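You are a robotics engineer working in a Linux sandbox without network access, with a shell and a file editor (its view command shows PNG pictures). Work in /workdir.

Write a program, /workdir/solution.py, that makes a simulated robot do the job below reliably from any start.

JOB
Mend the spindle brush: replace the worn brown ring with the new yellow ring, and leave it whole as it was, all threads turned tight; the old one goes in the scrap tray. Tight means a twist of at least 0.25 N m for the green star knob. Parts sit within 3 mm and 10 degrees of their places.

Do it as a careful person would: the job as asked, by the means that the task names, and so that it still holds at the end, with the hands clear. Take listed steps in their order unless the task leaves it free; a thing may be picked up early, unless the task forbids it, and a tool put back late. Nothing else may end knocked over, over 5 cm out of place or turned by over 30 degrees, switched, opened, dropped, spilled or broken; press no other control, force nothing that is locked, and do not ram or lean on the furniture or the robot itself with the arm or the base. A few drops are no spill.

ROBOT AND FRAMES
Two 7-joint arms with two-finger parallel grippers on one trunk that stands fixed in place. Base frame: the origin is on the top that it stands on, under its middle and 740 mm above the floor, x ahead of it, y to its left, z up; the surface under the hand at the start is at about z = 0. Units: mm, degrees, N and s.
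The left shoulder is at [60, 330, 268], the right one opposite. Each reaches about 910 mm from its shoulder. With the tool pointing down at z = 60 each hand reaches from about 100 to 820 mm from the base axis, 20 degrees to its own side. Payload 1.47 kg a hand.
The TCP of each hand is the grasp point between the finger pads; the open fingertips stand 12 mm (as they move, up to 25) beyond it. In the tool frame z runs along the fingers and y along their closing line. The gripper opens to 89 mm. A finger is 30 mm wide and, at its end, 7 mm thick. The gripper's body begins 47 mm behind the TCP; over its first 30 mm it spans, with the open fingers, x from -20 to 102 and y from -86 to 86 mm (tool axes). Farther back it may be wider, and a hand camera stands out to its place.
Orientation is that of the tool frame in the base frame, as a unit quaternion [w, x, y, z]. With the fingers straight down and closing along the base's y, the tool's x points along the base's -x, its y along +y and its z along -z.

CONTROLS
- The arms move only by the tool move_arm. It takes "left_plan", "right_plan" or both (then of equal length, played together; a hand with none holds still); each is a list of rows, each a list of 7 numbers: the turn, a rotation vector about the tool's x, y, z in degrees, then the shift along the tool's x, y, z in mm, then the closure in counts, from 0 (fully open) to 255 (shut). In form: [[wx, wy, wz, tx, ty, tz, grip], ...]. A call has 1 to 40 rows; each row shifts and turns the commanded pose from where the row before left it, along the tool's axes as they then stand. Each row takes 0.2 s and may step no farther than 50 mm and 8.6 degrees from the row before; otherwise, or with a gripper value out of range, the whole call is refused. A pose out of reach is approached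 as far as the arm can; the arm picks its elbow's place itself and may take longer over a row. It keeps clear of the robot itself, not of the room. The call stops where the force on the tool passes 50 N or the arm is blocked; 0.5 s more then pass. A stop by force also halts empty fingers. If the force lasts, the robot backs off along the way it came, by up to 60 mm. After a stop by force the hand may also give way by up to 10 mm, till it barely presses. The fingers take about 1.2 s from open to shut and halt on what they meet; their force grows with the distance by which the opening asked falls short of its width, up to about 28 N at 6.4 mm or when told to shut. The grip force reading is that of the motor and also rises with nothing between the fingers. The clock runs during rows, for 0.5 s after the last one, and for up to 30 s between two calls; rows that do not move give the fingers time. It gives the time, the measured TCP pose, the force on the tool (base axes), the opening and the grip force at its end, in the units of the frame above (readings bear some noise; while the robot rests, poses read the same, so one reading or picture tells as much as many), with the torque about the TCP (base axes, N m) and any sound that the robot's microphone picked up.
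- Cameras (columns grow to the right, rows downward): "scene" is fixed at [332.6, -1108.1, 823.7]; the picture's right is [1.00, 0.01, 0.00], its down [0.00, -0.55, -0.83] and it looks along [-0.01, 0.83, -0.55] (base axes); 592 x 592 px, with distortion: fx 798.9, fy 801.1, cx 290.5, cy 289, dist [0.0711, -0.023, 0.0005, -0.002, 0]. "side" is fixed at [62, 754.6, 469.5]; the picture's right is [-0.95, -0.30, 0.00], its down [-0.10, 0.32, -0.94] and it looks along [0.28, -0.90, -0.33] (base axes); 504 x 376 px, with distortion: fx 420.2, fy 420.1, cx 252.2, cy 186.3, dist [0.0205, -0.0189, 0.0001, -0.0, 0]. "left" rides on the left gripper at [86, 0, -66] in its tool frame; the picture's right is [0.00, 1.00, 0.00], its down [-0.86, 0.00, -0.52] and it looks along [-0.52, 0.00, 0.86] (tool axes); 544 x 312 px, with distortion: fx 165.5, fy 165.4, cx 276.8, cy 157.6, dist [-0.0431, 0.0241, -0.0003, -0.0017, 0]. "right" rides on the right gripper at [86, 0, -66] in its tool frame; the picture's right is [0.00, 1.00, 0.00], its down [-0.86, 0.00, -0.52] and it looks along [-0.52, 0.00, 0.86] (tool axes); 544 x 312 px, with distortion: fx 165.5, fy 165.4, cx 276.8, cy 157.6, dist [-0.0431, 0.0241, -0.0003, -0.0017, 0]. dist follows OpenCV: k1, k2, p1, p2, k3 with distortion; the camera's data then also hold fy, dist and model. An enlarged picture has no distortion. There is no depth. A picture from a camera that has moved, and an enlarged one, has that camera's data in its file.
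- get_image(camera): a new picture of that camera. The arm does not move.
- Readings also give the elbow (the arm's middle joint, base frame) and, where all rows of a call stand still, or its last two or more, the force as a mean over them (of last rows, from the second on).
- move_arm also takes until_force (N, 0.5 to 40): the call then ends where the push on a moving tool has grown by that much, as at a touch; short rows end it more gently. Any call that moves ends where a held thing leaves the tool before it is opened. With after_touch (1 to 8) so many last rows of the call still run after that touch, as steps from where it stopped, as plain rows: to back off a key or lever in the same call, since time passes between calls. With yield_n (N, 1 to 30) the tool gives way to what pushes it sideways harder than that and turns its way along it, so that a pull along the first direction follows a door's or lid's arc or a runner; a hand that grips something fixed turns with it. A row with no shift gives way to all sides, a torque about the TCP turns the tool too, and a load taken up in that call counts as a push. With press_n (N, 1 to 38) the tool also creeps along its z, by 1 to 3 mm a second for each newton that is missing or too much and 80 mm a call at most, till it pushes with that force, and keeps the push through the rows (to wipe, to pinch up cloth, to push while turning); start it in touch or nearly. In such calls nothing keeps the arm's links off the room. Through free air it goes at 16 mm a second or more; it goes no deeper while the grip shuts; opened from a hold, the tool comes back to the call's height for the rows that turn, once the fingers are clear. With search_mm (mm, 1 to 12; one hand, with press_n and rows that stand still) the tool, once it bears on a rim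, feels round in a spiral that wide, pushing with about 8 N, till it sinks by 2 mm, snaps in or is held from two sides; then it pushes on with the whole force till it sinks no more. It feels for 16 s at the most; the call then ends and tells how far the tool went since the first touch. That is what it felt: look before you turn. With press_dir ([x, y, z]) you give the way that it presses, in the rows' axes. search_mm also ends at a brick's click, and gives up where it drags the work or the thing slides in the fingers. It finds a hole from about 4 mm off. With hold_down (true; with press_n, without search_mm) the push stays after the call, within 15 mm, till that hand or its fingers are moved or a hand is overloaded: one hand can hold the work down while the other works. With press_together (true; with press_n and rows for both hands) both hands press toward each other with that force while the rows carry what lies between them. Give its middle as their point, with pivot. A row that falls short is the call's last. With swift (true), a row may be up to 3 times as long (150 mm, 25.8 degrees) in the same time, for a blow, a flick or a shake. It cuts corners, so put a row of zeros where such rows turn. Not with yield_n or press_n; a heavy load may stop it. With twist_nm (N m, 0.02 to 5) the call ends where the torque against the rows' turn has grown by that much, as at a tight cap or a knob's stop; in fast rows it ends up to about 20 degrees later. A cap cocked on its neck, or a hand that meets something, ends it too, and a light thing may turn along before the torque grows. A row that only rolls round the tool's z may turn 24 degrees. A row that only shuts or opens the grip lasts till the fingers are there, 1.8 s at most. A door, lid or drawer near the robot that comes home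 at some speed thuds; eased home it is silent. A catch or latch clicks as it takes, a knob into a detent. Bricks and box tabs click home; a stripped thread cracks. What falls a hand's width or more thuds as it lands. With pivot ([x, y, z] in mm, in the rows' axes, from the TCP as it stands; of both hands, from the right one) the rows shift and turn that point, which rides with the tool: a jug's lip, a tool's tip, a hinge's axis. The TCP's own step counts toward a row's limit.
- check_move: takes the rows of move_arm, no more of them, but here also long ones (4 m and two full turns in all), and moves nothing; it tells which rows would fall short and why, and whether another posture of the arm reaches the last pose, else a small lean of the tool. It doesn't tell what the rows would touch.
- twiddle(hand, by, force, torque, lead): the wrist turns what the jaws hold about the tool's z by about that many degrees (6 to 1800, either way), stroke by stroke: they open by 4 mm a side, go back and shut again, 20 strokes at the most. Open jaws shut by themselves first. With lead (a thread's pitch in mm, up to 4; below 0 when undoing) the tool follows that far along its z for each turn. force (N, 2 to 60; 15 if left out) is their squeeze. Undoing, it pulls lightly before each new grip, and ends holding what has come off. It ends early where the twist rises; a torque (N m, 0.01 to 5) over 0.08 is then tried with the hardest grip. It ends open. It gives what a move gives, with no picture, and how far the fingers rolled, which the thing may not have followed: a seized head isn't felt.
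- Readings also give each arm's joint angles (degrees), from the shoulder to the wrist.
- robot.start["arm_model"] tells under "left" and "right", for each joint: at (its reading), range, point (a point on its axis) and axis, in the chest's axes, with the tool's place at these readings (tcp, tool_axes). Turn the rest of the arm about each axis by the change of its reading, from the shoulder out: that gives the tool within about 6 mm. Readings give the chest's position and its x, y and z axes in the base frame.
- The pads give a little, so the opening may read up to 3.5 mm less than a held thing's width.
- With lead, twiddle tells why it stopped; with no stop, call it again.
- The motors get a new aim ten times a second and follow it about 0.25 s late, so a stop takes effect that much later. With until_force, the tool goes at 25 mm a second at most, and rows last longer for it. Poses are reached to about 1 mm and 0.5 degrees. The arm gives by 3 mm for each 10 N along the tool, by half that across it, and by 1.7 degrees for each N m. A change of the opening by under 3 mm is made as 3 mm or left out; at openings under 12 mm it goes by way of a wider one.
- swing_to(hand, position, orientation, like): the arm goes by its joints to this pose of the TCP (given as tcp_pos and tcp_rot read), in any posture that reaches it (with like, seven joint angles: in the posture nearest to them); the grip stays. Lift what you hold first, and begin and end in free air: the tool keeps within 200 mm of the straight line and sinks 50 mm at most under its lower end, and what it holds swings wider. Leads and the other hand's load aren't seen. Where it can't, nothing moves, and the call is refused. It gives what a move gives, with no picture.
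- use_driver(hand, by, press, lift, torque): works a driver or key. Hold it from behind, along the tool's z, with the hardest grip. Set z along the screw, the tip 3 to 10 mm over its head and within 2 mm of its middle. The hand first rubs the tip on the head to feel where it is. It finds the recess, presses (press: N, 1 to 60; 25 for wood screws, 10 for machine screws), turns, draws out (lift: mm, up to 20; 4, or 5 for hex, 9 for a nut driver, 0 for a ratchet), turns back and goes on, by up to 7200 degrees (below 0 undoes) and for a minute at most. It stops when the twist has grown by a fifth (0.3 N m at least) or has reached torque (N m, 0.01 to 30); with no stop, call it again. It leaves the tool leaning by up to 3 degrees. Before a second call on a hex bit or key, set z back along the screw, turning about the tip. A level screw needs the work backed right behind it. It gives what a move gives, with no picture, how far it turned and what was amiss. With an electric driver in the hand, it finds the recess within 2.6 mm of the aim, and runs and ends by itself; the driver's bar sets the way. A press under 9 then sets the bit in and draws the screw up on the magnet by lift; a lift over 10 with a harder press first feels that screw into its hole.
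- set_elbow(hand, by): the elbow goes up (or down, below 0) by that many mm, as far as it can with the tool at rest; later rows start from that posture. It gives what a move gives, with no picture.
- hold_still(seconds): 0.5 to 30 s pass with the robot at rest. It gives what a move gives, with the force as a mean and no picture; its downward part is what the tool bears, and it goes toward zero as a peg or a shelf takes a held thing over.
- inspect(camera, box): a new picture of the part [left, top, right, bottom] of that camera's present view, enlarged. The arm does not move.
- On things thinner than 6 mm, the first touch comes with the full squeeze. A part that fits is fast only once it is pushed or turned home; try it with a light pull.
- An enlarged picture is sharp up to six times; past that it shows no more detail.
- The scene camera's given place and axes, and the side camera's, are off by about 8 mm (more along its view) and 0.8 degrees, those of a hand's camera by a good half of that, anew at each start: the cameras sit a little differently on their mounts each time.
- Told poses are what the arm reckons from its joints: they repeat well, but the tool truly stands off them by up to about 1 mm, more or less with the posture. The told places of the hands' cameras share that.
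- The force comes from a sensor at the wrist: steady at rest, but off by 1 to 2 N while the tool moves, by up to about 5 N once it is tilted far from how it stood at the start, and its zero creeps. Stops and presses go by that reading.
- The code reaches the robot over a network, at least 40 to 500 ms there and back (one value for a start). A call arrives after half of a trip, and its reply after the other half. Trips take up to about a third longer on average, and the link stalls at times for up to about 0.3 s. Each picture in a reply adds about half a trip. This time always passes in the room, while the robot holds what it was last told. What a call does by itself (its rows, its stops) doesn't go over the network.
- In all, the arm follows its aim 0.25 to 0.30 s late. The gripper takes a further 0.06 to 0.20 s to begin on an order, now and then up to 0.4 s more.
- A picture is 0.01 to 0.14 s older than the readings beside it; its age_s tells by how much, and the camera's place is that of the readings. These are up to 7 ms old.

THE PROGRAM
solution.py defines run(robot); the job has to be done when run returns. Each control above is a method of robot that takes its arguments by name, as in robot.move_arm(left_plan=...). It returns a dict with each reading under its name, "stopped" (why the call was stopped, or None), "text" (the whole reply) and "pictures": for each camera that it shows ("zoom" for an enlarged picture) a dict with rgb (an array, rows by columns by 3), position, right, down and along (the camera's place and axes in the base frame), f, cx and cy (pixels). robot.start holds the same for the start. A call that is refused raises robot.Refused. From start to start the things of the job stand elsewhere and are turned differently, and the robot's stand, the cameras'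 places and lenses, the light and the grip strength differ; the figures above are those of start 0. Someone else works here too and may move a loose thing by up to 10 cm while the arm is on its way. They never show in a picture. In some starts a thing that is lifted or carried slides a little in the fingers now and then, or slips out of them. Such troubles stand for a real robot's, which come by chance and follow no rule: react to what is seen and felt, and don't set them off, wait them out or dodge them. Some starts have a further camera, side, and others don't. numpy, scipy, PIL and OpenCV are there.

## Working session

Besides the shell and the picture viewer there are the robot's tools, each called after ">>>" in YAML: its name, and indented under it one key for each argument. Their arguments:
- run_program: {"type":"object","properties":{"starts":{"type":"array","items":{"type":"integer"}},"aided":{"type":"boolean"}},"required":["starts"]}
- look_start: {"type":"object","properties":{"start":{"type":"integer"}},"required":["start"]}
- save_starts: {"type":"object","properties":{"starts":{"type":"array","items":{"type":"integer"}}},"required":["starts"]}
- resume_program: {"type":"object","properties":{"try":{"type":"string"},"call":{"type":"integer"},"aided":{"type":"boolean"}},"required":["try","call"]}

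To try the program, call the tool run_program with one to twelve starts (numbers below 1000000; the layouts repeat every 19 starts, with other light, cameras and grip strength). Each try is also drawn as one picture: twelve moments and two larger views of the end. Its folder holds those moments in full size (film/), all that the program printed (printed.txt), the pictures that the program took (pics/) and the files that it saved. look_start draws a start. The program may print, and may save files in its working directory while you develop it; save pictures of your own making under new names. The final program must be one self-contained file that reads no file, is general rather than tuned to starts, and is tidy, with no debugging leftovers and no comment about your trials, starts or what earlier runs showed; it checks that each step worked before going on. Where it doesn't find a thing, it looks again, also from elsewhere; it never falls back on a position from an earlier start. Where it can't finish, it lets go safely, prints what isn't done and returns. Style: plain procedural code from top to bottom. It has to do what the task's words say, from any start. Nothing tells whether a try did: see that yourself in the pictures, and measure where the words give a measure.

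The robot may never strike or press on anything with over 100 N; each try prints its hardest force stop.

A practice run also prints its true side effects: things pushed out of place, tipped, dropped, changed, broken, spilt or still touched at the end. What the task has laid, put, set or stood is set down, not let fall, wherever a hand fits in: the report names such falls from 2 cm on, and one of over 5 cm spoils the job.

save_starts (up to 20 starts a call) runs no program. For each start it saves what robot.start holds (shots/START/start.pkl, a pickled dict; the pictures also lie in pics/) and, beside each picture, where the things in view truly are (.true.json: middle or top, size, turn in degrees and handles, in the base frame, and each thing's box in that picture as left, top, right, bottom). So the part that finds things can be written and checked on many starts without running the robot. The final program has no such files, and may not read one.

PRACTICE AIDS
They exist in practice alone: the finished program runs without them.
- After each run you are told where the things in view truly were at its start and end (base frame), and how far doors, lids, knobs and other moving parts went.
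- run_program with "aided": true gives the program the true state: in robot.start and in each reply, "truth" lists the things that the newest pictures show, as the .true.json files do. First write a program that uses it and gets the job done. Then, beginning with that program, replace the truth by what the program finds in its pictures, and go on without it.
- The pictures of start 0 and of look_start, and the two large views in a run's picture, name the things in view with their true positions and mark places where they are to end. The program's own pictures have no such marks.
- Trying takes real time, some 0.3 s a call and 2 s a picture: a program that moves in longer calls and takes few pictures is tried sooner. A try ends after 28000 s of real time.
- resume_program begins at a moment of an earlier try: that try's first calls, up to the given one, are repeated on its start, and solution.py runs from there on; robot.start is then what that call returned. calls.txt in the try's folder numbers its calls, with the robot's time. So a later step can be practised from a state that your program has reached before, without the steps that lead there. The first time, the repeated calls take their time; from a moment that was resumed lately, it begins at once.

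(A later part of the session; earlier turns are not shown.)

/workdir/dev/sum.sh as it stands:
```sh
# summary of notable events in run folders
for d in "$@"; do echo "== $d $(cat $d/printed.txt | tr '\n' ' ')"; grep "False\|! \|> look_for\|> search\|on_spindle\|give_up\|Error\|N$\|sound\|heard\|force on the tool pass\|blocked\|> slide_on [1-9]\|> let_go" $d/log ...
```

>>> run_program:
  starts: [53,54,55,56,57,58,59,60,64,66,67,70]

```text
start 53: the program ran to its end; ended at 655 s after 333 calls; force stops 0; side effects: none; picture: runs/034_start53/film.png
truly, at the start (base frame, mm): black ring middle [173.0, 180.0, 32.0], turned -90.0 degrees; black ring middle [173.0, 180.0, 58.0], turned -90.0 degrees; yellow ring middle [207.0, 65.0, 8.0], turned -177.0 degrees; white ring middle [173.0, 180.0, 110.0], turned -90.0 degrees; red spacer middle [173.0, 180.0, 123.0], turned -90.0 degrees; white ring middle [173.0, 180.0, 136.0], turned -90.0 degrees; silver flange middle [173.0, 180.0, 149.0], turned -90.0 degrees; green star knob middle [173.0, 180.0, 164.0], turned -90.0 degrees; worn brown ring middle [173.0, 180.0, 84.0], turned -90.0 degrees; brush scrap top [200.0, 465.0, 4.0], turned -87.0 degrees; leaflet middle [557.0, 237.0, 133.0], turned -89.0 degrees
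truly, at the end (base frame, mm): black ring middle [173.0, 180.0, 32.0], turned -90.0 degrees; black ring middle [173.0, 180.0, 58.0], turned -90.0 degrees; yellow ring middle [173.0, 180.0, 84.0], turned -179.0 degrees; white ring middle [173.0, 180.0, 110.0], turned -90.0 degrees; red spacer middle [173.0, 180.0, 123.0], turned -75.0 degrees; white ring middle [173.0, 180.0, 136.0], turned -90.0 degrees; silver flange middle [173.0, 179.0, 149.0], turned -90.0 degrees; green star knob middle [173.0, 180.0, 164.0], turned 130.0 degrees; worn brown ring middle [198.0, 468.0, 12.0], turned -30.0 degrees; brush scrap top [200.0, 465.0, 4.0], turned -87.0 degrees
The brush is mended and the worn ring is in the scrap tray.

start 54: the program ran to its end; ended at 718 s after 363 calls; force stops 0; side effects: none; picture: runs/034_start54/film.png
truly, at the start (base frame, mm): black ring middle [223.0, 80.0, 32.0], turned -90.0 degrees; black ring middle [223.0, 80.0, 58.0], turned -90.0 degrees; yellow ring middle [232.0, -274.0, 8.0], turned 52.0 degrees; white ring middle [223.0, 80.0, 110.0], turned -90.0 degrees; white ring middle [223.0, 80.0, 136.0], turned -90.0 degrees; silver flange middle [223.0, 80.0, 149.0], turned -90.0 degrees; green star knob middle [223.0, 80.0, 164.0], turned -90.0 degrees; worn brown ring middle [223.0, 80.0, 84.0], turned -90.0 degrees; brush scrap top [250.0, 365.0, 4.0], turned -87.0 degrees; leaflet middle [544.0, 184.0, 133.0], turned -98.0 degrees; scrap tray middle [250.0, 365.0, 15.0], turned -87.0 degrees
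truly, at the end (base frame, mm): black ring middle [223.0, 80.0, 32.0], turned -90.0 degrees; black ring middle [223.0, 80.0, 58.0], turned -90.0 degrees; yellow ring middle [223.0, 80.0, 84.0], turned 90.0 degrees; red spacer middle [223.0, 80.0, 97.0], turned -90.0 degrees; white ring middle [223.0, 80.0, 110.0], turned -90.0 degrees; white ring middle [223.0, 80.0, 136.0], turned 179.0 degrees; silver flange middle [223.0, 80.0, 149.0], turned -90.0 degrees; green star knob middle [223.0, 80.0, 164.0], turned 127.0 degrees; worn brown ring middle [251.0, 369.0, 12.0], turned -45.0 degrees; brush scrap top [250.0, 365.0, 4.0], turned -87.0 degrees
The brush is mended and the worn ring is in the scrap tray.

start 55: the program ran to its end; ended at 768 s after 368 calls; force stops 0; side effects: none; picture: runs/034_start55/film.png
truly, at the start (base frame, mm): black ring middle [223.0, 30.0, 32.0], turned -90.0 degrees; black ring middle [223.0, 30.0, 58.0], turned -90.0 degrees; yellow ring middle [305.0, -133.0, 8.0], turned -106.0 degrees; white ring middle [223.0, 30.0, 110.0], turned -90.0 degrees; white ring middle [223.0, 30.0, 136.0], turned -90.0 degrees; silver flange middle [223.0, 30.0, 149.0], turned -90.0 degrees; green star knob middle [223.0, 30.0, 164.0], turned -90.0 degrees; worn brown ring middle [223.0, 30.0, 84.0], turned -90.0 degrees; brush scrap top [250.0, 315.0, 4.0], turned -87.0 degrees; leaflet middle [489.0, 36.0, 133.0], turned -86.0 degrees; scrap tray middle [250.0, 315.0, 15.0], turned -87.0 degrees
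truly, at the end (base frame, mm): black ring middle [223.0, 30.0, 32.0], turned -90.0 degrees; black ring middle [223.0, 30.0, 58.0], turned -90.0 degrees; red spacer middle [223.0, 30.0, 71.0], turned -90.0 degrees; yellow ring middle [223.0, 30.0, 84.0], turned 90.0 degrees; red spacer middle [224.0, 29.0, 97.0], turned -41.0 degrees; white ring middle [223.0, 30.0, 110.0], turned -90.0 degrees; red spacer middle [223.0, 29.0, 123.0], turned -90.0 degrees; white ring middle [223.0, 30.0, 136.0], turned -90.0 degrees; silver flange middle [224.0, 30.0, 149.0], turned -90.0 degrees; green star knob middle [223.0, 30.0, 164.0], turned 40.0 degrees; worn brown ring middle [252.0, 312.0, 12.0], turned -32.0 degrees; brush scrap top [250.0, 315.0, 4.0], turned -87.0 degrees
The brush is mended and the worn ring is in the scrap tray.

start 56: the program ran to its end; ended at 673 s after 357 calls; force stops 0; side effects: none; picture: runs/034_start56/film.png
truly, at the start (base frame, mm): black ring middle [223.0, 130.0, 32.0], turned -90.0 degrees; red spacer middle [223.0, 130.0, 45.0], turned -90.0 degrees; black ring middle [223.0, 130.0, 58.0], turned -90.0 degrees; red spacer middle [223.0, 130.0, 71.0], turned -90.0 degrees; yellow ring middle [250.0, -26.0, 8.0], turned 57.0 degrees; red spacer middle [223.0, 130.0, 97.0], turned -90.0 degrees; white ring middle [223.0, 130.0, 110.0], turned -90.0 degrees; red spacer middle [223.0, 130.0, 123.0], turned -90.0 degrees; white ring middle [223.0, 130.0, 136.0], turned -90.0 degrees; silver flange middle [223.0, 130.0, 149.0], turned -90.0 degrees; green star knob middle [223.0, 130.0, 164.0], turned -90.0 degrees; worn brown ring middle [223.0, 130.0, 84.0], turned -90.0 degrees; brush scrap top [250.0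, 415.0, 4.0], turned -87.0 degrees; leaflet middle [508.0, 230.0, 133.0], turned -104.0 degrees
truly, at the end (base frame, mm): black ring middle [223.0, 130.0, 32.0], turned -90.0 degrees; red spacer middle [223.0, 130.0, 45.0], turned -90.0 degrees; black ring middle [223.0, 130.0, 58.0], turned -90.0 degrees; red spacer middle [223.0, 130.0, 71.0], turned -90.0 degrees; yellow ring middle [223.0, 130.0, 84.0], turned 91.0 degrees; red spacer middle [223.0, 130.0, 97.0], turned -51.0 degrees; white ring middle [223.0, 130.0, 110.0], turned -89.0 degrees; red spacer middle [224.0, 130.0, 123.0], turned -105.0 degrees; white ring middle [223.0, 130.0, 136.0], turned -90.0 degrees; silver flange middle [224.0, 130.0, 149.0], turned -90.0 degrees; green star knob middle [223.0, 130.0, 164.0], turned 126.0 degrees; worn brown ring middle [251.0, 417.0, 12.0], turned -44.0 degrees; brush scrap top [250.0, 415.0, 4.0], turned -87.0 degrees
The brush is mended and the worn ring is in the scrap tray.

start 57: the program ran to its end; ended at 671 s after 339 calls; force stops 0; side effects: none; picture: runs/034_start57/film.png
truly, at the start (base frame, mm): black ring middle [223.0, -120.0, 32.0], turned -90.0 degrees; black ring middle [223.0, -120.0, 58.0], turned -90.0 degrees; yellow ring middle [201.0, -216.0, 8.0], turned -39.0 degrees; white ring middle [223.0, -120.0, 110.0], turned -90.0 degrees; white ring middle [223.0, -120.0, 136.0], turned -90.0 degrees; silver flange middle [223.0, -120.0, 149.0], turned -90.0 degrees; green star knob middle [223.0, -120.0, 164.0], turned -90.0 degrees; worn brown ring middle [223.0, -120.0, 84.0], turned -90.0 degrees; brush scrap top [250.0, 165.0, 4.0], turned -87.0 degrees; leaflet middle [574.0, -201.0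, 133.0], turned -94.0 degrees
truly, at the end (base frame, mm): black ring middle [223.0, -120.0, 32.0], turned -90.0 degrees; black ring middle [223.0, -120.0, 58.0], turned -90.0 degrees; yellow ring middle [223.0, -120.0, 84.0], turned 0.0 degrees; white ring middle [223.0, -120.0, 110.0], turned -90.0 degrees; white ring middle [223.0, -120.0, 136.0], turned -90.0 degrees; silver flange middle [223.0, -120.0, 149.0], turned -90.0 degrees; green star knob middle [223.0, -120.0, 164.0], turned 126.0 degrees; worn brown ring middle [246.0, 167.0, 12.0], turned -90.0 degrees; brush scrap top [250.0, 165.0, 4.0], turned -87.0 degrees
The brush is mended and the worn ring is in the scrap tray.

start 58: the program ran to its end; ended at 775 s after 373 calls; force stops 0; side effects: none; picture: runs/034_start58/film.png
truly, at the start (base frame, mm): black ring middle [223.0, -120.0, 32.0], turned -90.0 degrees; red spacer middle [223.0, -120.0, 45.0], turned -90.0 degrees; black ring middle [223.0, -120.0, 58.0], turned -90.0 degrees; red spacer middle [223.0, -120.0, 71.0], turned -90.0 degrees; yellow ring middle [259.0, -17.0, 8.0], turned -35.0 degrees; red spacer middle [223.0, -120.0, 97.0], turned -90.0 degrees; white ring middle [223.0, -120.0, 110.0], turned -90.0 degrees; red spacer middle [223.0, -120.0, 123.0], turned -90.0 degrees; white ring middle [223.0, -120.0, 136.0], turned -90.0 degrees; silver flange middle [223.0, -120.0, 149.0], turned -90.0 degrees; green star knob middle [223.0, -120.0, 164.0], turned -90.0 degrees; worn brown ring middle [223.0, -120.0, 84.0], turned -90.0 degrees; brush scrap top [250.0, 165.0, 4.0], turned -87.0 degrees; leaflet middle [556.0, -96.0, 133.0], turned -100.0 degrees; scrap tray middle [250.0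, 165.0, 15.0], turned -87.0 degrees
truly, at the end (base frame, mm): black ring middle [223.0, -120.0, 32.0], turned -90.0 degrees; red spacer middle [223.0, -120.0, 45.0], turned -90.0 degrees; black ring middle [223.0, -120.0, 58.0], turned -90.0 degrees; red spacer middle [223.0, -120.0, 71.0], turned -90.0 degrees; yellow ring middle [223.0, -120.0, 84.0], turned -90.0 degrees; red spacer middle [223.0, -120.0, 97.0], turned -120.0 degrees; white ring middle [223.0, -120.0, 110.0], turned -90.0 degrees; red spacer middle [224.0, -121.0, 123.0], turned -135.0 degrees; white ring middle [223.0, -120.0, 136.0], turned -90.0 degrees; silver flange middle [224.0, -120.0, 149.0], turned -75.0 degrees; green star knob middle [223.0, -120.0, 164.0], turned 101.0 degrees; worn brown ring middle [252.0, 161.0, 12.0], turned -15.0 degrees; brush scrap top [250.0, 165.0, 4.0], turned -87.0 degrees
The brush is mended and the worn ring is in the scrap tray.

start 59: the program ran to its end; ended at 729 s after 356 calls; force stops 0; side effects: none; picture: runs/034_start59/film.png
truly, at the start (base frame, mm): black ring middle [223.0, -120.0, 32.0], turned -90.0 degrees; black ring middle [223.0, -120.0, 58.0], turned -90.0 degrees; yellow ring middle [114.0, -225.0, 8.0], turned 139.0 degrees; white ring middle [223.0, -120.0, 110.0], turned -90.0 degrees; white ring middle [223.0, -120.0, 136.0], turned -90.0 degrees; silver flange middle [223.0, -120.0, 149.0], turned -90.0 degrees; green star knob middle [223.0, -120.0, 164.0], turned -90.0 degrees; worn brown ring middle [223.0, -120.0, 84.0], turned -90.0 degrees; brush scrap top [250.0, 165.0, 4.0], turned -87.0 degrees; leaflet middle [505.0, 7.0, 133.0], turned -70.0 degrees; scrap tray middle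 [250.0, 165.0, 15.0], turned -87.0 degrees
truly, at the end (base frame, mm): black ring middle [223.0, -120.0, 32.0], turned -90.0 degrees; black ring middle [223.0, -120.0, 58.0], turned -90.0 degrees; yellow ring middle [223.0, -120.0, 84.0], turned -90.0 degrees; white ring middle [223.0, -120.0, 110.0], turned -89.0 degrees; white ring middle [223.0, -120.0, 136.0], turned -91.0 degrees; silver flange middle [224.0, -119.0, 149.0], turned -75.0 degrees; green star knob middle [223.0, -120.0, 164.0], turned 125.0 degrees; worn brown ring middle [248.0, 167.0, 12.0], turned -105.0 degrees; brush scrap top [250.0, 165.0, 4.0], turned -87.0 degrees
The brush is mended and the worn ring is in the scrap tray.

start 60: the program ran to its end; ended at 691 s after 351 calls; force stops 0; side effects: none; picture: runs/034_start60/film.png
truly, at the start (base frame, mm): black ring middle [223.0, 130.0, 32.0], turned -90.0 degrees; red spacer middle [223.0, 130.0, 45.0], turned -90.0 degrees; black ring middle [223.0, 130.0, 58.0], turned -90.0 degrees; red spacer middle [223.0, 130.0, 71.0], turned -90.0 degrees; yellow ring middle [274.0, -61.0, 8.0], turned 77.0 degrees; red spacer middle [223.0, 130.0, 97.0], turned -90.0 degrees; white ring middle [223.0, 130.0, 110.0], turned -90.0 degrees; red spacer middle [223.0, 130.0, 123.0], turned -90.0 degrees; white ring middle [223.0, 130.0, 136.0], turned -90.0 degrees; silver flange middle [223.0, 130.0, 149.0], turned -90.0 degrees; green star knob middle [223.0, 130.0, 164.0], turned -90.0 degrees; worn brown ring middle [223.0, 130.0, 84.0], turned -90.0 degrees; brush scrap top [250.0, 415.0, 4.0], turned -87.0 degrees; leaflet middle [581.0, 30.0, 133.0], turned -88.0 degrees
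truly, at the end (base frame, mm): black ring middle [223.0, 130.0, 32.0], turned -90.0 degrees; red spacer middle [223.0, 130.0, 45.0], turned -90.0 degrees; black ring middle [223.0, 130.0, 58.0], turned -90.0 degrees; red spacer middle [223.0, 130.0, 71.0], turned -90.0 degrees; yellow ring middle [223.0, 130.0, 84.0], turned 94.0 degrees; red spacer middle [223.0, 130.0, 97.0], turned -135.0 degrees; white ring middle [223.0, 130.0, 110.0], turned -90.0 degrees; red spacer middle [223.0, 130.0, 123.0], turned -105.0 degrees; white ring middle [223.0, 130.0, 136.0], turned 90.0 degrees; silver flange middle [223.0, 130.0, 149.0], turned -90.0 degrees; green star knob middle [223.0, 130.0, 164.0], turned 145.0 degrees; worn brown ring middle [249.0, 417.0, 12.0], turned -45.0 degrees; brush scrap top [250.0, 415.0, 4.0], turned -87.0 degrees
The brush is mended and the worn ring is in the scrap tray.

start 64: the program ran to its end; ended at 732 s after 381 calls; force stops 0; side effects: none; picture: runs/034_start64/film.png
truly, at the start (base frame, mm): black ring middle [214.0, 182.0, 32.0], turned -135.0 degrees; black ring middle [214.0, 182.0, 58.0], turned -135.0 degrees; yellow ring middle [5.0, 213.0, 8.0], turned 122.0 degrees; white ring middle [214.0, 182.0, 110.0], turned -135.0 degrees; white ring middle [214.0, 182.0, 136.0], turned -135.0 degrees; silver flange middle [214.0, 182.0, 149.0], turned -135.0 degrees; green star knob middle [214.0, 182.0, 164.0], turned -135.0 degrees; worn brown ring middle [214.0, 182.0, 84.0], turned -135.0 degrees; brush scrap top [435.0, 364.0, 4.0], turned -132.0 degrees; leaflet middle [437.0, 10.0, 133.0], turned -133.0 degrees
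truly, at the end (base frame, mm): black ring middle [214.0, 182.0, 32.0], turned -135.0 degrees; black ring middle [214.0, 182.0, 58.0], turned -135.0 degrees; yellow ring middle [214.0, 181.0, 84.0], turned -136.0 degrees; white ring middle [214.0, 181.0, 110.0], turned -135.0 degrees; red spacer middle [214.0, 181.0, 123.0], turned -135.0 degrees; white ring middle [214.0, 181.0, 136.0], turned -135.0 degrees; silver flange middle [214.0, 181.0, 149.0], turned -135.0 degrees; green star knob middle [214.0, 182.0, 164.0], turned 95.0 degrees; worn brown ring middle [436.0, 368.0, 12.0], turned -120.0 degrees; brush scrap top [435.0, 364.0, 4.0], turned -132.0 degrees
The brush is mended and the worn ring is in the scrap tray.

start 66: the program ran to its end; ended at 818 s after 453 calls; force stops 0; side effects: none; picture: runs/034_start66/film.png
truly, at the start (base frame, mm): black ring middle [173.0, 230.0, 32.0], turned -90.0 degrees; black ring middle [173.0, 230.0, 58.0], turned -90.0 degrees; yellow ring middle [68.0, 80.0, 8.0], turned 96.0 degrees; white ring middle [173.0, 230.0, 110.0], turned -90.0 degrees; white ring middle [173.0, 230.0, 136.0], turned -90.0 degrees; silver flange middle [173.0, 230.0, 149.0], turned -90.0 degrees; green star knob middle [173.0, 230.0, 164.0], turned -90.0 degrees; worn brown ring middle [173.0, 230.0, 84.0], turned -90.0 degrees; brush scrap top [200.0, 515.0, 4.0], turned -87.0 degrees; leaflet middle [535.0, 117.0, 133.0], turned -89.0 degrees; scrap tray middle [200.0, 515.0, 15.0], turned -87.0 degrees
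truly, at the end (base frame, mm): black ring middle [173.0, 230.0, 32.0], turned -90.0 degrees; black ring middle [173.0, 230.0, 58.0], turned -90.0 degrees; red spacer middle [173.0, 230.0, 71.0], turned -90.0 degrees; yellow ring middle [173.0, 230.0, 84.0], turned 90.0 degrees; red spacer middle [173.0, 230.0, 97.0], turned -105.0 degrees; white ring middle [173.0, 230.0, 110.0], turned -90.0 degrees; red spacer middle [173.0, 230.0, 123.0], turned -120.0 degrees; white ring middle [173.0, 230.0, 136.0], turned -93.0 degrees; silver flange middle [173.0, 230.0, 149.0], turned -105.0 degrees; green star knob middle [173.0, 230.0, 164.0], turned 58.0 degrees; worn brown ring middle [203.0, 515.0, 12.0], turned 44.0 degrees; brush scrap top [200.0, 515.0, 4.0], turned -87.0 degrees
The brush is mended and the worn ring is in the scrap tray.

start 67: the program ran to its end; ended at 689 s after 344 calls; force stops 0; side effects: none; picture: runs/034_start67/film.png
truly, at the start (base frame, mm): black ring middle [223.0, 30.0, 32.0], turned -90.0 degrees; red spacer middle [223.0, 30.0, 45.0], turned -90.0 degrees; black ring middle [223.0, 30.0, 58.0], turned -90.0 degrees; red spacer middle [223.0, 30.0, 71.0], turned -90.0 degrees; yellow ring middle [152.0, -139.0, 8.0], turned 95.0 degrees; red spacer middle [223.0, 30.0, 97.0], turned -90.0 degrees; white ring middle [223.0, 30.0, 110.0], turned -90.0 degrees; red spacer middle [223.0, 30.0, 123.0], turned -90.0 degrees; white ring middle [223.0, 30.0, 136.0], turned -90.0 degrees; silver flange middle [223.0, 30.0, 149.0], turned -90.0 degrees; green star knob middle [223.0, 30.0, 164.0], turned -90.0 degrees; worn brown ring middle [223.0, 30.0, 84.0], turned -90.0 degrees; brush scrap top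 [250.0, 315.0, 4.0], turned -87.0 degrees; scrap tray middle [250.0, 315.0, 15.0], turned -87.0 degrees; leaflet middle [585.0, 125.0, 133.0], turned -86.0 degrees
truly, at the end (base frame, mm): black ring middle [223.0, 30.0, 32.0], turned -90.0 degrees; red spacer middle [223.0, 30.0, 45.0], turned -90.0 degrees; black ring middle [223.0, 30.0, 58.0], turned -90.0 degrees; red spacer middle [223.0, 30.0, 71.0], turned -90.0 degrees; yellow ring middle [223.0, 30.0, 84.0], turned 90.0 degrees; red spacer middle [224.0, 30.0, 97.0], turned -103.0 degrees; white ring middle [223.0, 30.0, 110.0], turned -90.0 degrees; red spacer middle [223.0, 30.0, 123.0], turned -90.0 degrees; white ring middle [223.0, 30.0, 136.0], turned -90.0 degrees; silver flange middle [224.0, 30.0, 149.0], turned -90.0 degrees; green star knob middle [223.0, 30.0, 164.0], turned -14.0 degrees; worn brown ring middle [251.0, 312.0, 12.0], turned -30.0 degrees; brush scrap top [250.0, 315.0, 4.0], turned -87.0 degrees
The brush is mended and the worn ring is in the scrap tray.

start 70: the program ran to its end; ended at 753 s after 371 calls; force stops 0; side effects: none; picture: runs/034_start70/film.png
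truly, at the start (base frame, mm): black ring middle [285.0, 252.0, 32.0], turned -135.0 degrees; red spacer middle [285.0, 252.0, 45.0], turned -135.0 degrees; black ring middle [285.0, 252.0, 58.0], turned -135.0 degrees; red spacer middle [285.0, 252.0, 71.0], turned -135.0 degrees; yellow ring middle [79.0, 93.0, 8.0], turned 31.0 degrees; red spacer middle [285.0, 252.0, 97.0], turned -135.0 degrees; white ring middle [285.0, 252.0, 110.0], turned -135.0 degrees; red spacer middle [285.0, 252.0, 123.0], turned -135.0 degrees; white ring middle [285.0, 252.0, 136.0], turned -135.0 degrees; silver flange middle [285.0, 252.0, 149.0], turned -135.0 degrees; green star knob middle [285.0, 252.0, 164.0], turned -135.0 degrees; worn brown ring middle [285.0, 252.0, 84.0], turned -135.0 degrees; brush scrap top [506.0, 435.0, 4.0], turned -132.0 degrees; leaflet middle [395.0, 37.0, 133.0], turned -138.0 degrees
truly, at the end (base frame, mm): black ring middle [285.0, 252.0, 32.0], turned -135.0 degrees; red spacer middle [285.0, 252.0, 45.0], turned -135.0 degrees; black ring middle [285.0, 252.0, 58.0], turned -135.0 degrees; red spacer middle [285.0, 252.0, 71.0], turned -135.0 degrees; yellow ring middle [286.0, 252.0, 84.0], turned 45.0 degrees; red spacer middle [286.0, 253.0, 97.0], turned -76.0 degrees; white ring middle [285.0, 252.0, 110.0], turned -135.0 degrees; red spacer middle [286.0, 252.0, 123.0], turned -135.0 degrees; white ring middle [286.0, 252.0, 136.0], turned -135.0 degrees; silver flange middle [286.0, 253.0, 149.0], turned -135.0 degrees; green star knob middle [285.0, 252.0, 164.0], turned -25.0 degrees; worn brown ring middle [509.0, 431.0, 12.0], turned -60.0 degrees; brush scrap top [506.0, 435.0, 4.0], turned -132.0 degrees
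The brush is mended and the worn ring is in the scrap tray.
```

```bash
cd /workdir && ls runs | tail -15 && sh dev/sum.sh runs/034_start* 2>&1 | head -150
```

```text
033_start42
033_start48
033_start51
034_start53
034_start54
034_start55
034_start56
034_start57
034_start58
034_start59
034_start60
034_start64
034_start66
034_start67
034_start70
== runs/034_start53 The brush is mended and the worn ring is in the scrap tray. 
== runs/034_start54 The brush is mended and the worn ring is in the scrap tray. 
== runs/034_start55 The brush is mended and the worn ring is in the scrap tray. 
 429.5 . 198 mo l [ 116.5 -152.5 243.7] F [-0.2 -0.3 -1. ] Mz -0.05 w 0.0 J 57 4 12 114 36 70 -112 stopped in row 15 (left hand): the held thing l
 430.4 > look_for lower spacer left
== runs/034_start56 The brush is mended and the worn ring is in the scrap tray. 
== runs/034_start57 The brush is mended and the worn ring is in the scrap tray. 
== runs/034_start58 The brush is mended and the worn ring is in the scrap tray. 
 186.9 < set_down = False 
 186.9 > look_for knob left
== runs/034_start59 The brush is mended and the worn ring is in the scrap tray. 
== runs/034_start60 The brush is mended and the worn ring is in the scrap tray. 
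 287.6 . 146 mo l [179.5 -80. 165.9] F [ 0.7 -0.1 0.4] Mz 0.0 w 0.0 J 84 -3 5 135 -44 56 117 stopped in row 4 (left hand): the held thing left th
 287.6 < set_down = False 
 287.6 > look_for lower spacer left
 461.2 > look_for upper white ring left
== runs/034_start64 The brush is mended and the worn ring is in the scrap tray. 
 421.8 > look_for lower spacer left ([ 85.1 136.5 0. ])
== runs/034_start66 The brush is mended and the worn ring is in the scrap tray. 
== runs/034_start67 The brush is mended and the worn ring is in the scrap tray. 
== runs/034_start70 The brush is mended and the worn ring is in the scrap tray. 
 418.3 > look_for lower spacer left
```

```bash
cd /workdir && wc -l sol.py && sed -n 1,480p sol.py
```

```text
1422 sol.py
"""Mend the spindle brush: put the yellow ring in the place of the worn brown one.

Lengths are in mm, angles in degrees and forces in N, all in the base frame. A hand's attitude is
a heading (the side on which its camera stands) and a tilt of the fingers toward that heading.
"""
from contextlib import suppress
from itertools import product
from types import SimpleNamespace

import cv2
import numpy as np
from scipy.optimize import least_squares
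from scipy.spatial.transform import Rotation

SIDE = {"left": 1, "right": -1}
OTHER = {"left": "right", "right": "left"}

# What comes off the spindle, from the top down: name, kind and height of the underside.
STACK = [("knob", "knob", 154), ("flange", "flange", 144), ("upper white ring", "white", 128),
         ("upper spacer", "spacer", 118), ("lower white ring", "white", 102),
         ("lower spacer", "spacer", 92), ("brown ring", "brown", 76)]
# For each kind: diameter, height and the radius at which its coloured face begins.
SIZES = {"knob": (40, 20, 5), "flange": (40, 10, 10), "spacer": (28, 10, 8), "white": (55, 16, 15),
         "brown": (55, 16, 15), "yellow": (55, 16, 15), "tray": (130, 30, 0)}
RINGS = ("white", "brown", "yellow")
STUD_TOP, PLATE_TOP, TRAY_FLOOR = 168, 12, 4
PITCH, THREAD = 1.25, 7  # the thread's pitch, and the knob's way down on it
TIGHT = 0.4            # N m given to the knob; the job asks for 0.25 at least
LEAN = 35              # at this tilt the stud passes between the palm and the camera
CARRY, LOOK = 215, 45  # height of a part's underside in transit, and of the last look before a grip
HEADINGS, TILTS = np.arange(-180, 180, 15), (LEAN, -30, 50, 15, -15, 62, 0)

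# Colours as log ratios to the table's: red over green, blue over green, and brightness.
COLOURS = [("table", 0, 0, 0), ("pale", 0.11, -0.11, 0.2), ("grey", 0.1, -0.07, -0.9),
           ("plate", 0, -0.14, -0.7), ("knob", -0.48, -0.51, -0.7), ("knob", -0.2, -0.32, -0.3),
           ("spacer", 1.1, 0, -0.5), ("spacer", 0.55, -0.02, -0.3), ("brown", 0.3, -0.38, -0.6),
           ("yellow", 0.29, -0.85, -0.3), ("tray", 0.76, -0.6, -0.5)]

# Edges seen from above: radius of the corners, their angles in one quadrant, depth below the top.
ROUND = range(0, 90, 15)
HUB = [(14.5, (20, 45, 70), 0), (10.4, (45,), 0), (8.9, (45,), 1)]
EDGES = {"knob": [(19, ROUND, 2), (4.3, ROUND, 0)],
         "flange": [(20.1, ROUND, 0), (9.85, ROUND, 0), (8.75, ROUND, 1)],
         "spacer": [(14.05, ROUND, 0), (9.85, ROUND, 0), (8.75, ROUND, 1)],
         "white": HUB, "brown": HUB, "yellow": HUB}

# The map of the table top: a grid of points at z = 0.
CELL = 8
GRID = np.stack(np.meshgrid(np.arange(-320, 880, CELL), np.arange(-800, 880, CELL), [0.0],
                            indexing="ij"), -1)[:, :, 0]

job = SimpleNamespace()


# ---------------------------------------------------------------- geometry

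def wrap(angle, period=360):
    return (angle + period / 2) % period - period / 2


def direction(heading):
    return np.array([np.cos(np.radians(heading)), np.sin(np.radians(heading)), 0.0])


def attitude(heading, tilt):
    """The tool's axes, as columns."""
    cos, sin = np.cos(np.radians(tilt)), np.sin(np.radians(tilt))
    x = cos * direction(heading) + [0, 0, sin]
    z = sin * direction(heading) - [0, 0, cos]
    return np.column_stack([x, np.cross(z, x), z])


def at_height(point, z):
    return np.array([point[0], point[1], z], float)


def apart(a, b):
    """Distance as seen from above."""
    return np.linalg.norm(np.asarray(a)[..., :2] - np.asarray(b)[..., :2], axis=-1)


def fingertip(opening):
    """How far the fingertips stand beyond the TCP; the fingers swing on 55 mm links."""
    return np.sqrt(55 ** 2 - (opening / 2 - 9) ** 2) - 30


def grip_pose(part, underside, heading, tilt):
    """The tool's pose that holds the part there, the fingers ending level with its underside."""
    cos, sin = np.cos(np.radians(tilt)), np.sin(np.radians(tilt))
    tip = fingertip(part.width)
    up = 15 * abs(sin) + tip * cos + (3 if part.kind == "knob" else 0.5)
    back = (tip - 4 - 16 * cos) * sin
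    # Next to an arm's column there is more room if the pads take the part with their edges.
    outward = at_height(underside, 0) - (60, np.copysign(330, underside[1]), 0)
    distance = np.linalg.norm(outward)
    aside = outward / distance * np.clip(120 - distance, 0, 7)
    return underside + [0, 0, up] + aside - back * direction(heading), attitude(heading, tilt)


# ---------------------------------------------------------------- the arms' model

def forward(hand, angles):
    """For rows of joint angles: the TCP, the tool's axes, and a point and axis of each joint."""
    model = job.robot.start["arm_model"][hand]
    turn = np.tile(np.eye(3), (len(angles), 1, 1))
    shift = np.tile(job.robot.start["chest position"], (len(angles), 1))
    points, axes = [], []
    for joint in range(7):
        axis = np.array(model["axis"][joint]) / np.linalg.norm(model["axis"][joint])
        points.append(turn @ model["point"][joint] + shift)
        axes.append(turn @ axis)
        change = np.radians(angles[:, joint] - model["at"][joint])
        turn = turn @ Rotation.from_rotvec(change[:, None] * axis).as_matrix()
        shift = points[-1] - turn @ model["point"][joint]
    return (turn @ model["tcp"] + shift, turn @ np.transpose(model["tool_axes"]),
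            np.stack(points, 1), np.stack(axes, 1))


def inverse(hand, poses):
    """Elbow-up joint angles for the poses, and the degrees they have to spare (< 0: no reach)."""
    goals, facings = np.array([p[0] for p in poses], float), np.array([p[1] for p in poses])
    wrist = goals - 247 * facings[:, :, 2] - [60, 330 * SIDE[hand], 0]
    bearing = np.degrees(np.arctan2(wrist[:, 1], wrist[:, 0]))
    heading = np.degrees(np.arctan2(facings[:, 1, 0], facings[:, 0, 0]))
    angles = np.tile([0.0, 5, 0, 105, 0, 70, 0], (len(poses), 1))
    angles[:, 0], angles[:, 6] = -SIDE[hand] * bearing, SIDE[hand] * (heading - bearing)
    used = [0, 1, 3, 4, 5, 6]
    for _ in range(20):
        tcp, facing, points, axes = forward(hand, angles)
        twist = Rotation.from_matrix(facings @ facing.transpose(0, 2, 1)).as_rotvec()
        error = np.hstack([goals - tcp, 200 * twist])
        slope = np.concatenate([np.cross(axes, tcp[:, None] - points), 200 * axes], 2)[:, used]
        step = np.linalg.solve(slope @ slope.transpose(0, 2, 1) + 100 * np.eye(6),
                               slope @ error[:, :, None])[:, :, 0]
        angles[:, used] += np.degrees(step / np.maximum(1, abs(step).max(1, keepdims=True) / 0.35))
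    angles = wrap(angles)
    low, high = np.transpose(job.robot.start["arm_model"][hand]["range"])
    spare = np.min([np.minimum(angles - low, high - angles).min(1),
                    angles[:, 3] - 40, angles[:, 5] - 12], axis=0)
    return angles, np.where(np.linalg.norm(error, axis=1) < 2, spare, -100)


def arm_balls(hand, angles, opening):
    """Balls that cover the arm: the centres for each row of angles, and the radii.

    The first 7 cover shoulder and upper arm, the next 7 elbow and forearm, the rest the hand.
    """
    tcp, facing, points, axes = forward(hand, angles)
    shoulder, elbow, wrist = points[:, 1], points[:, 3], points[:, 5]
    upper, fore = (points[:, 2] - shoulder) / 293, SIDE[hand] * axes[:, 4]
    inward, outward = -SIDE[hand] * axes[:, 1], SIDE[hand] * axes[:, 3]
    links = [(shoulder + up * upper + out * inward, radius) for up, out, radius in (
        (20, 5, 56), (5, 85, 43), (50, 88, 40), (105, 52, 60), (160, 0, 48), (210, 0, 46),
        (255, 20, 48))]
    links += [(elbow + out * outward, 52) for out in (0, 65)]
    links += [(wrist + back * fore + out * outward, 48)
              for back, out in ((290, 60), (235, 20), (180, 0), (120, 0), (60, 0))]
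    links += [(wrist + out * axes[:, 5], 44) for out in (-22, 22)]
    y, tip = opening / 2, fingertip(opening)
    tool = [(0, 0, -150, 42), (0, 0, -195, 46), (0, 0, -250, 44), (-35, 0, -102, 35),
            (86, 0, -66, 22), (90, 0, -88, 20), (55, 0, -100, 12)]
    for s in (-1, 1):
        tool += [(9, s * (y + 4), tip - 8, 10), (-9, s * (y + 4), tip - 8, 10),
                 (0, s * (y + 4), tip - 34, 16), (0, s * (y + 28), tip - 74, 21),
                 (0, s * 24, -72, 30), (0, s * 18, -110, 40)]
    links += [(tcp + facing @ ball[:3], ball[3]) for ball in tool]
    return np.stack([link[0] for link in links], 1), np.array([link[1] for link in links], float)


def trunk_balls():
    """Balls that cover the two arms' columns and the mast between them."""
    balls = [(60, y, z, 60 if z > 60 else 72) for y in (-330, 330) for z in range(15, 240, 35)]
    balls += [(-10, y, 40, 34) for y in (-330, 330)]
    balls += [(0, 0, z, 42) for z in (0, 30)] + [(x, 0, 92, 22) for x in range(-90, 50, 26)]
    balls += [(-min(130, 0.29 * (z - 105)), 0, z, 16) for z in range(130, 800, 25)]
    return np.array(balls, float)[:, :3], np.array(balls, float)[:, 3]


def lumps(ignore):
    """What stands on the table, as upright rings: centre, mid radius, half thickness and top."""
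    found = [((60, y), 0, 68, 15) for y in (-330, 330)]
    if job.axis is not None and "spindle" not in ignore:
        found.append((job.axis, 0, 28, 176))
    if job.axis is not None and "plate" not in ignore:
        found.append((job.axis, 0, 62, PLATE_TOP))
    for thing in job.things:
        if thing.place is not None and not thing.mounted and thing.name not in ignore:
            shape = (76, 16) if thing.kind == "tray" else (0, thing.width / 2)
            found.append((thing.place, *shape, thing.place[2] + thing.height))
    return found


def room_at(points):
    """Distance from the leaflet and the table's edges, seen from above (< 0: beyond them)."""
    index = np.round((points[..., :2] - GRID[0, 0, :2]) / CELL).astype(int)
    index = np.clip(index, 0, np.array(job.room.shape) - 1)
    return job.room[index[..., 0], index[..., 1]]


def clearance(hand, angles, opening, other_angles, ignore=(), load=0):
    """For each row of joint angles, the least gap between the arm (with its load) and all else."""
    centres, radii = arm_balls(hand, angles, opening)
    if load:
        tcp, facing = forward(hand, angles)[:2]
        centres = np.concatenate([centres, (tcp + 14 * facing[:, :, 2])[:, None]], 1)
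        radii = np.append(radii, load)
    own = np.linalg.norm(centres[:, 14:, None] - centres[:, None, :7], axis=3)
    gaps = [(own - radii[14:, None] - radii[:7]).min((1, 2))]
    centres, radii = centres[:, 7:], radii[7:]
    other, other_radii = arm_balls(OTHER[hand], np.array([other_angles], float), 89)
    for fixed, fixed_radii in (trunk_balls(), (other[0], other_radii)):
        between = np.linalg.norm(centres[:, :, None] - fixed, axis=3)
        gaps.append((between - radii[:, None] - fixed_radii).min((1, 2)))
    # The robot keeps about 9 mm clear of itself unasked, so a little less is still worth a try.
    gaps = [np.maximum(gap - 9, 2.2 + 0.2 * gap) for gap in gaps]
    z = centres[:, :, 2]
    for centre, middle, half, top in lumps(ignore):
        beside = abs(apart(centres, centre) - middle) - half
        gap = (np.hypot(np.maximum(beside, 0), np.maximum(z - top, 0)) - radii).min(1)
        # The fingers are thinner than their balls, and feel their way past low things.
        gaps.append(np.maximum(gap, 3.4 + 0.2 * gap) if top < 40 else gap)
    # The leaflet, and whatever is off the table, is a wall 275 mm high that leans away from us.
    nearer = centres * (1 - 0.34 * z / apart(centres, (0, 0)))[:, :, None]
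    room = np.maximum(room_at(centres), room_at(nearer))
    gaps.append((np.maximum(0.95 * room, z - 275) - radii).min(1))
    return np.min(gaps, axis=0)


def ease(hand, poses, opening, ignore=()):
    """How much the poses have to spare, in joint range and in room, with the other arm at rest."""
    angles, spare = inverse(hand, poses)
    resting = job.rest_angles[OTHER[hand]]
    return np.minimum(2 * spare, clearance(hand, angles, opening, resting, ignore))


def grip_ease(hand, part, underside, headings, tilt):
    """For each heading, the ease of the whole way down to a part lying there."""
    heights = (underside[2], LOOK, 120, CARRY)
    poses = [grip_pose(part, at_height(underside, z), h, tilt) for h in headings for z in heights]
    ignore = [part.name, "plate"] if underside[2] >= PLATE_TOP else [part.name]
    return ease(hand, poses, part.width + 20, ignore).reshape(len(headings), -1).min(1)


# ---------------------------------------------------------------- moving

def command(name, **arguments):
    reply = getattr(job.robot, name)(**arguments)
    if "left_tcp_pos" in reply:
        job.reading = reply
    return reply


def pose(hand):
    w, x, y, z = job.reading[hand + "_tcp_rot"]
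    return np.array(job.reading[hand + "_tcp_pos"]), Rotation.from_quat([x, y, z, w]).as_matrix()


def heading_of(hand):
    facing = job.aim[hand][1]
    return np.degrees(np.arctan2(facing[1, 0], facing[0, 0]))


def play(hand, poses, **stops):
    """Lead the tool through the poses, a row for each; tells whether it got to the last one."""
    position, facing = job.aim[hand]
    shares = np.linspace(0, 1, 201)[:, None]
    plan, positions, facings = [], [], []
    for next_position, next_facing in poses:
        # Rows count in tenths, so each one makes up for the rounding of those before it.
        turn = Rotation.from_matrix(facing.T @ next_facing).as_rotvec(degrees=True).round(1)
        shift = (facing.T @ (next_position - position)).round(1)
        plan.append([*turn.tolist(), *shift.tolist(), job.closure[hand]])
        positions += list(position + shares * (facing @ shift))
        facings += list(facing @ Rotation.from_rotvec(shares * turn, degrees=True).as_matrix())
        position, facing = positions[-1], facings[-1]
    stopped = command("move_arm", **{hand + "_plan": plan}, **stops)["stopped"]
    # A stop leaves the arm's aim on the line of the rows, as far along as the tool got.
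    reached = pose(hand)
    misses = np.hypot(np.linalg.norm(positions - reached[0], axis=1),
                      70 * Rotation.from_matrix(reached[1].T @ facings).magnitude())
    index = np.argmin(misses) if stopped else -1
    job.aim[hand] = (positions[index], facings[index]) if misses[index] < 6 else reached
    return not stopped and misses[index] < 6


def move(hand, position, facing=None, step=35, **stops):
    """Move the tool along a straight line; tells whether it got there."""
    start, axes = job.aim[hand]
    turn = np.zeros(3) if facing is None else Rotation.from_matrix(axes.T @ facing).as_rotvec()
    count = max(np.linalg.norm(position - start) / step, np.degrees(np.linalg.norm(turn)) / 8)
    shares = np.linspace(0, 1, int(np.clip(np.ceil(count), 1, 40)) + 1)[1:]
    return play(hand, [(start + share * (position - start),
                        axes @ Rotation.from_rotvec(share * turn).as_matrix())
                       for share in shares], **stops)


def roll(hand, angle, step=23, lead=0, **stops):
    """Roll the tool about its own z; with the fingers down, > 0 is clockwise from above.

    With lead, the tool advances that far for each full turn, as on a thread.
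    """
    start, axes = job.aim[hand]
    turns = np.linspace(0, angle, int(abs(angle) / step) + 2)[1:]
    return play(hand, [(start + lead * turn / 360 * axes[:, 2],
                        axes @ Rotation.from_euler("z", turn, degrees=True).as_matrix())
                       for turn in turns], **stops)


def lower(hand, position, facing, force, step=5):
    """Go down until something resists twice at one height; returns the height that is left."""
    for _ in range(5):
        before = pose(hand)[0][2]
        if move(hand, position, facing, step, until_force=force) or before - pose(hand)[0][2] < 2:
            break
    return pose(hand)[0][2] - position[2]


def rise(hand, z=CARRY + 28):
    """Go straight up, if the tool is lower than that."""
    position = job.aim[hand][0]
    if position[2] < z - 10 and not move(hand, at_height(position, z), step=15):
        if not move(hand, at_height(position, z), step=15) and pose(hand)[0][2] < z - 25:
            raise RuntimeError(f"the {hand} hand cannot rise")


def closure_for(opening):
    return int(np.clip((89 - opening) / 0.35, 0, 255)) if opening else 255


def set_opening(hand, opening):
    job.closure[hand] = closure_for(opening)
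    play(hand, [job.aim[hand]])


def holds(hand, part):
    return abs(job.reading[hand + "_width"] - part.width) < (4 if part.kind == "knob" else 2.5)


def routes(hand, goal):
    """Ways to the goal pose as lists of joint angles, the clear and short ones first."""
    now, end = np.array(job.reading[hand + "_joint angles"]), inverse(hand, [goal])[0][0]
    ways = [[now, end]]
    for z in (320, 400, 480):
        lifted = [(at_height(p, max(z, p[2])), facing) for p, facing in (pose(hand), goal)]
        angles, spare = inverse(hand, lifted)
        ways.append([now, *angles[spare > 0], end])
    if job.rest_angles:
        ways += [[*way[:2], job.rest_angles[hand], *way[-2:]] for way in ways[1:]]
    other = job.reading[OTHER[hand] + "_joint angles"]
    opening, load = job.reading[hand + "_width"], 30 * (job.held is not None)
    gaps = []
    for way in ways:
        path = np.vstack([np.linspace(a, b, 25) for a, b in zip(way, way[1:])])
        gap = clearance(hand, path, opening, other, load=load)
        gaps.append(min(0, gap.min() - min(15, gap[0] - 3, gap[-1] - 3)))
    return [ways[i] for i in np.argsort(-np.array(gaps), kind="stable") if gaps[i] > -15]


def swing(hand, start, end, splits=3):
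    """Go from one set of joint angles to another, in halves where it is too far for one swing."""
    if abs(end - start).max() < 0.3:
        return True
    if abs(end - start)[:6].max() < 70:
        tcp, facing = forward(hand, end[None])[:2]
        x, y, z, w = Rotation.from_matrix(facing[0]).as_quat().tolist()
        with suppress(job.robot.Refused):
            reply = command("swing_to", hand=hand, position=tcp[0].tolist(),
                            orientation=[w, x, y, z], like=end.tolist())
            job.aim[hand] = pose(hand) if reply["stopped"] else (tcp[0], facing[0])
            return not reply["stopped"]
    middle = (start + end) / 2
    return (splits > 0 and swing(hand, start, middle, splits - 1)
            and swing(hand, middle, end, splits - 1))


def travel(hand, goal):
    """Take the hand over all obstacles to the goal pose; tells whether it got there."""
    rise(hand)
    job.resting[hand] = False
    for choice in (0, 1, 3):
        if job.held and not holds(job.held.hand, job.held.part):
            return False
        for way in routes(hand, goal)[choice:choice + 1]:
            if all(swing(hand, start, end) for start, end in zip(way, way[1:])):
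                return True
    return False


def rest(hand):
    if job.rest_poses and not job.resting[hand]:
        job.resting[hand] = travel(hand, job.rest_poses[hand])


def reach(hand, goal):
    """Travel to the goal pose, once the other arm has made way; tells whether it got there."""
    rest(OTHER[hand])
    return travel(hand, goal)


# ---------------------------------------------------------------- pictures

def camera_axes(data):
    return np.column_stack([data["right"], data["down"], data["along"]])


def new_picture(hand, data):
    return SimpleNamespace(hand=hand, rgb=data["rgb"], position=np.array(data["position"]),
                           axes=camera_axes(data), lens=data, reading=job.reading)


def true_camera(picture, error=None):
    """The camera's place and axes, corrected for how it really sits on its mount."""
    error = job.mount_error[picture.hand] if error is None else error
    return (picture.position + picture.axes @ error[:3],
            picture.axes @ Rotation.from_rotvec(np.radians(error[3:6])).as_matrix())


def project(picture, points, error=None):
    position, axes = true_camera(picture, error)
    seen = (points - position) @ axes
    x, y = np.moveaxis(seen[..., :2] / np.maximum(seen[..., 2:], 1), -1, 0)
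    lens = picture.lens
    if "dist" in lens:
        k1, k2, p1, p2 = lens["dist"][:4]
        r = x * x + y * y
        gain = 1 + k1 * r + k2 * r * r
        x, y = (x * gain + 2 * p1 * x * y + p2 * (r + 2 * x * x),
                y * gain + 2 * p2 * x * y + p1 * (r + 2 * y * y))
    return np.stack([lens["cx"] + lens["f"] * x, lens["cy"] + lens.get("fy", lens["f"]) * y], -1)


def wide_picture(hand):
    return new_picture(hand, command("get_image", camera=hand)["pictures"][hand])


def close_up(hand, point, size):
    """An enlarged picture of a patch of that size around the point."""
    (position, facing), (offset, axes) = pose(hand), job.mount[hand]
    view = new_picture(hand, job.robot.start["pictures"][hand])
    view.position, view.axes = position + facing @ offset, facing @ axes
    middle = project(view, point)
    half = size / 2 * view.lens["f"] / ((point - view.position) @ view.axes[:, 2])
    box = np.clip([*(middle - half), *(middle + half)], 0, view.rgb.shape[1::-1] * 2)
    reply = command("inspect", camera=hand, box=[int(v) for v in box])
    return new_picture(hand, reply["pictures"]["zoom"])


def sample(image, picture, points, how=cv2.INTER_LINEAR, outside=0):
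    pixels = project(picture, points).astype(np.float32)
    return cv2.remap(image, pixels, None, how, borderValue=(outside,) * 3)


def colours(picture, blur):
    """Each pixel's colour in the terms of COLOURS."""
    rgb = cv2.GaussianBlur(picture.rgb.astype(np.float32), (0, 0), blur)
    ratio = np.log((rgb + 4) / (job.table_colour[picture.hand] + 4))
    red, green, blue = np.moveaxis(ratio, -1, 0)
    return np.stack([red - green, blue - green, ratio.mean(-1)], -1).astype(np.float32)


def colour_map(picture, colour, points):
    """1 where a grid of points shows that colour, else 0."""
    image = colours(picture, 0.5 if "dist" in picture.lens else 1.5)
    misfit = [(((image - known[1:]) * (1, 1, 0.12)) ** 2).sum(-1) for known in COLOURS]
    match = np.array([known[0] == colour for known in COLOURS], np.float32)[np.argmin(misfit, 0)]
    return sample(match, picture, points)


def ring_mean(image, inner, outer):
    """Each cell's mean over a ring around it, with radii in cells."""
    steps = np.arange(-int(outer), int(outer) + 1)
    radius = np.hypot(*np.meshgrid(steps, steps))
    kernel = ((radius >= inner) & (radius <= outer)).astype(np.float32)
    return cv2.filter2D(image, -1, kernel / kernel.sum(), borderType=cv2.BORDER_CONSTANT)


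def likeness(picture, thing, around, span):
    """A grid of places for the thing's underside, and how well the colours fit at each."""
    cell = max(1, span / 200)
    steps = np.arange(-span - thing.width, span + thing.width, cell)
```

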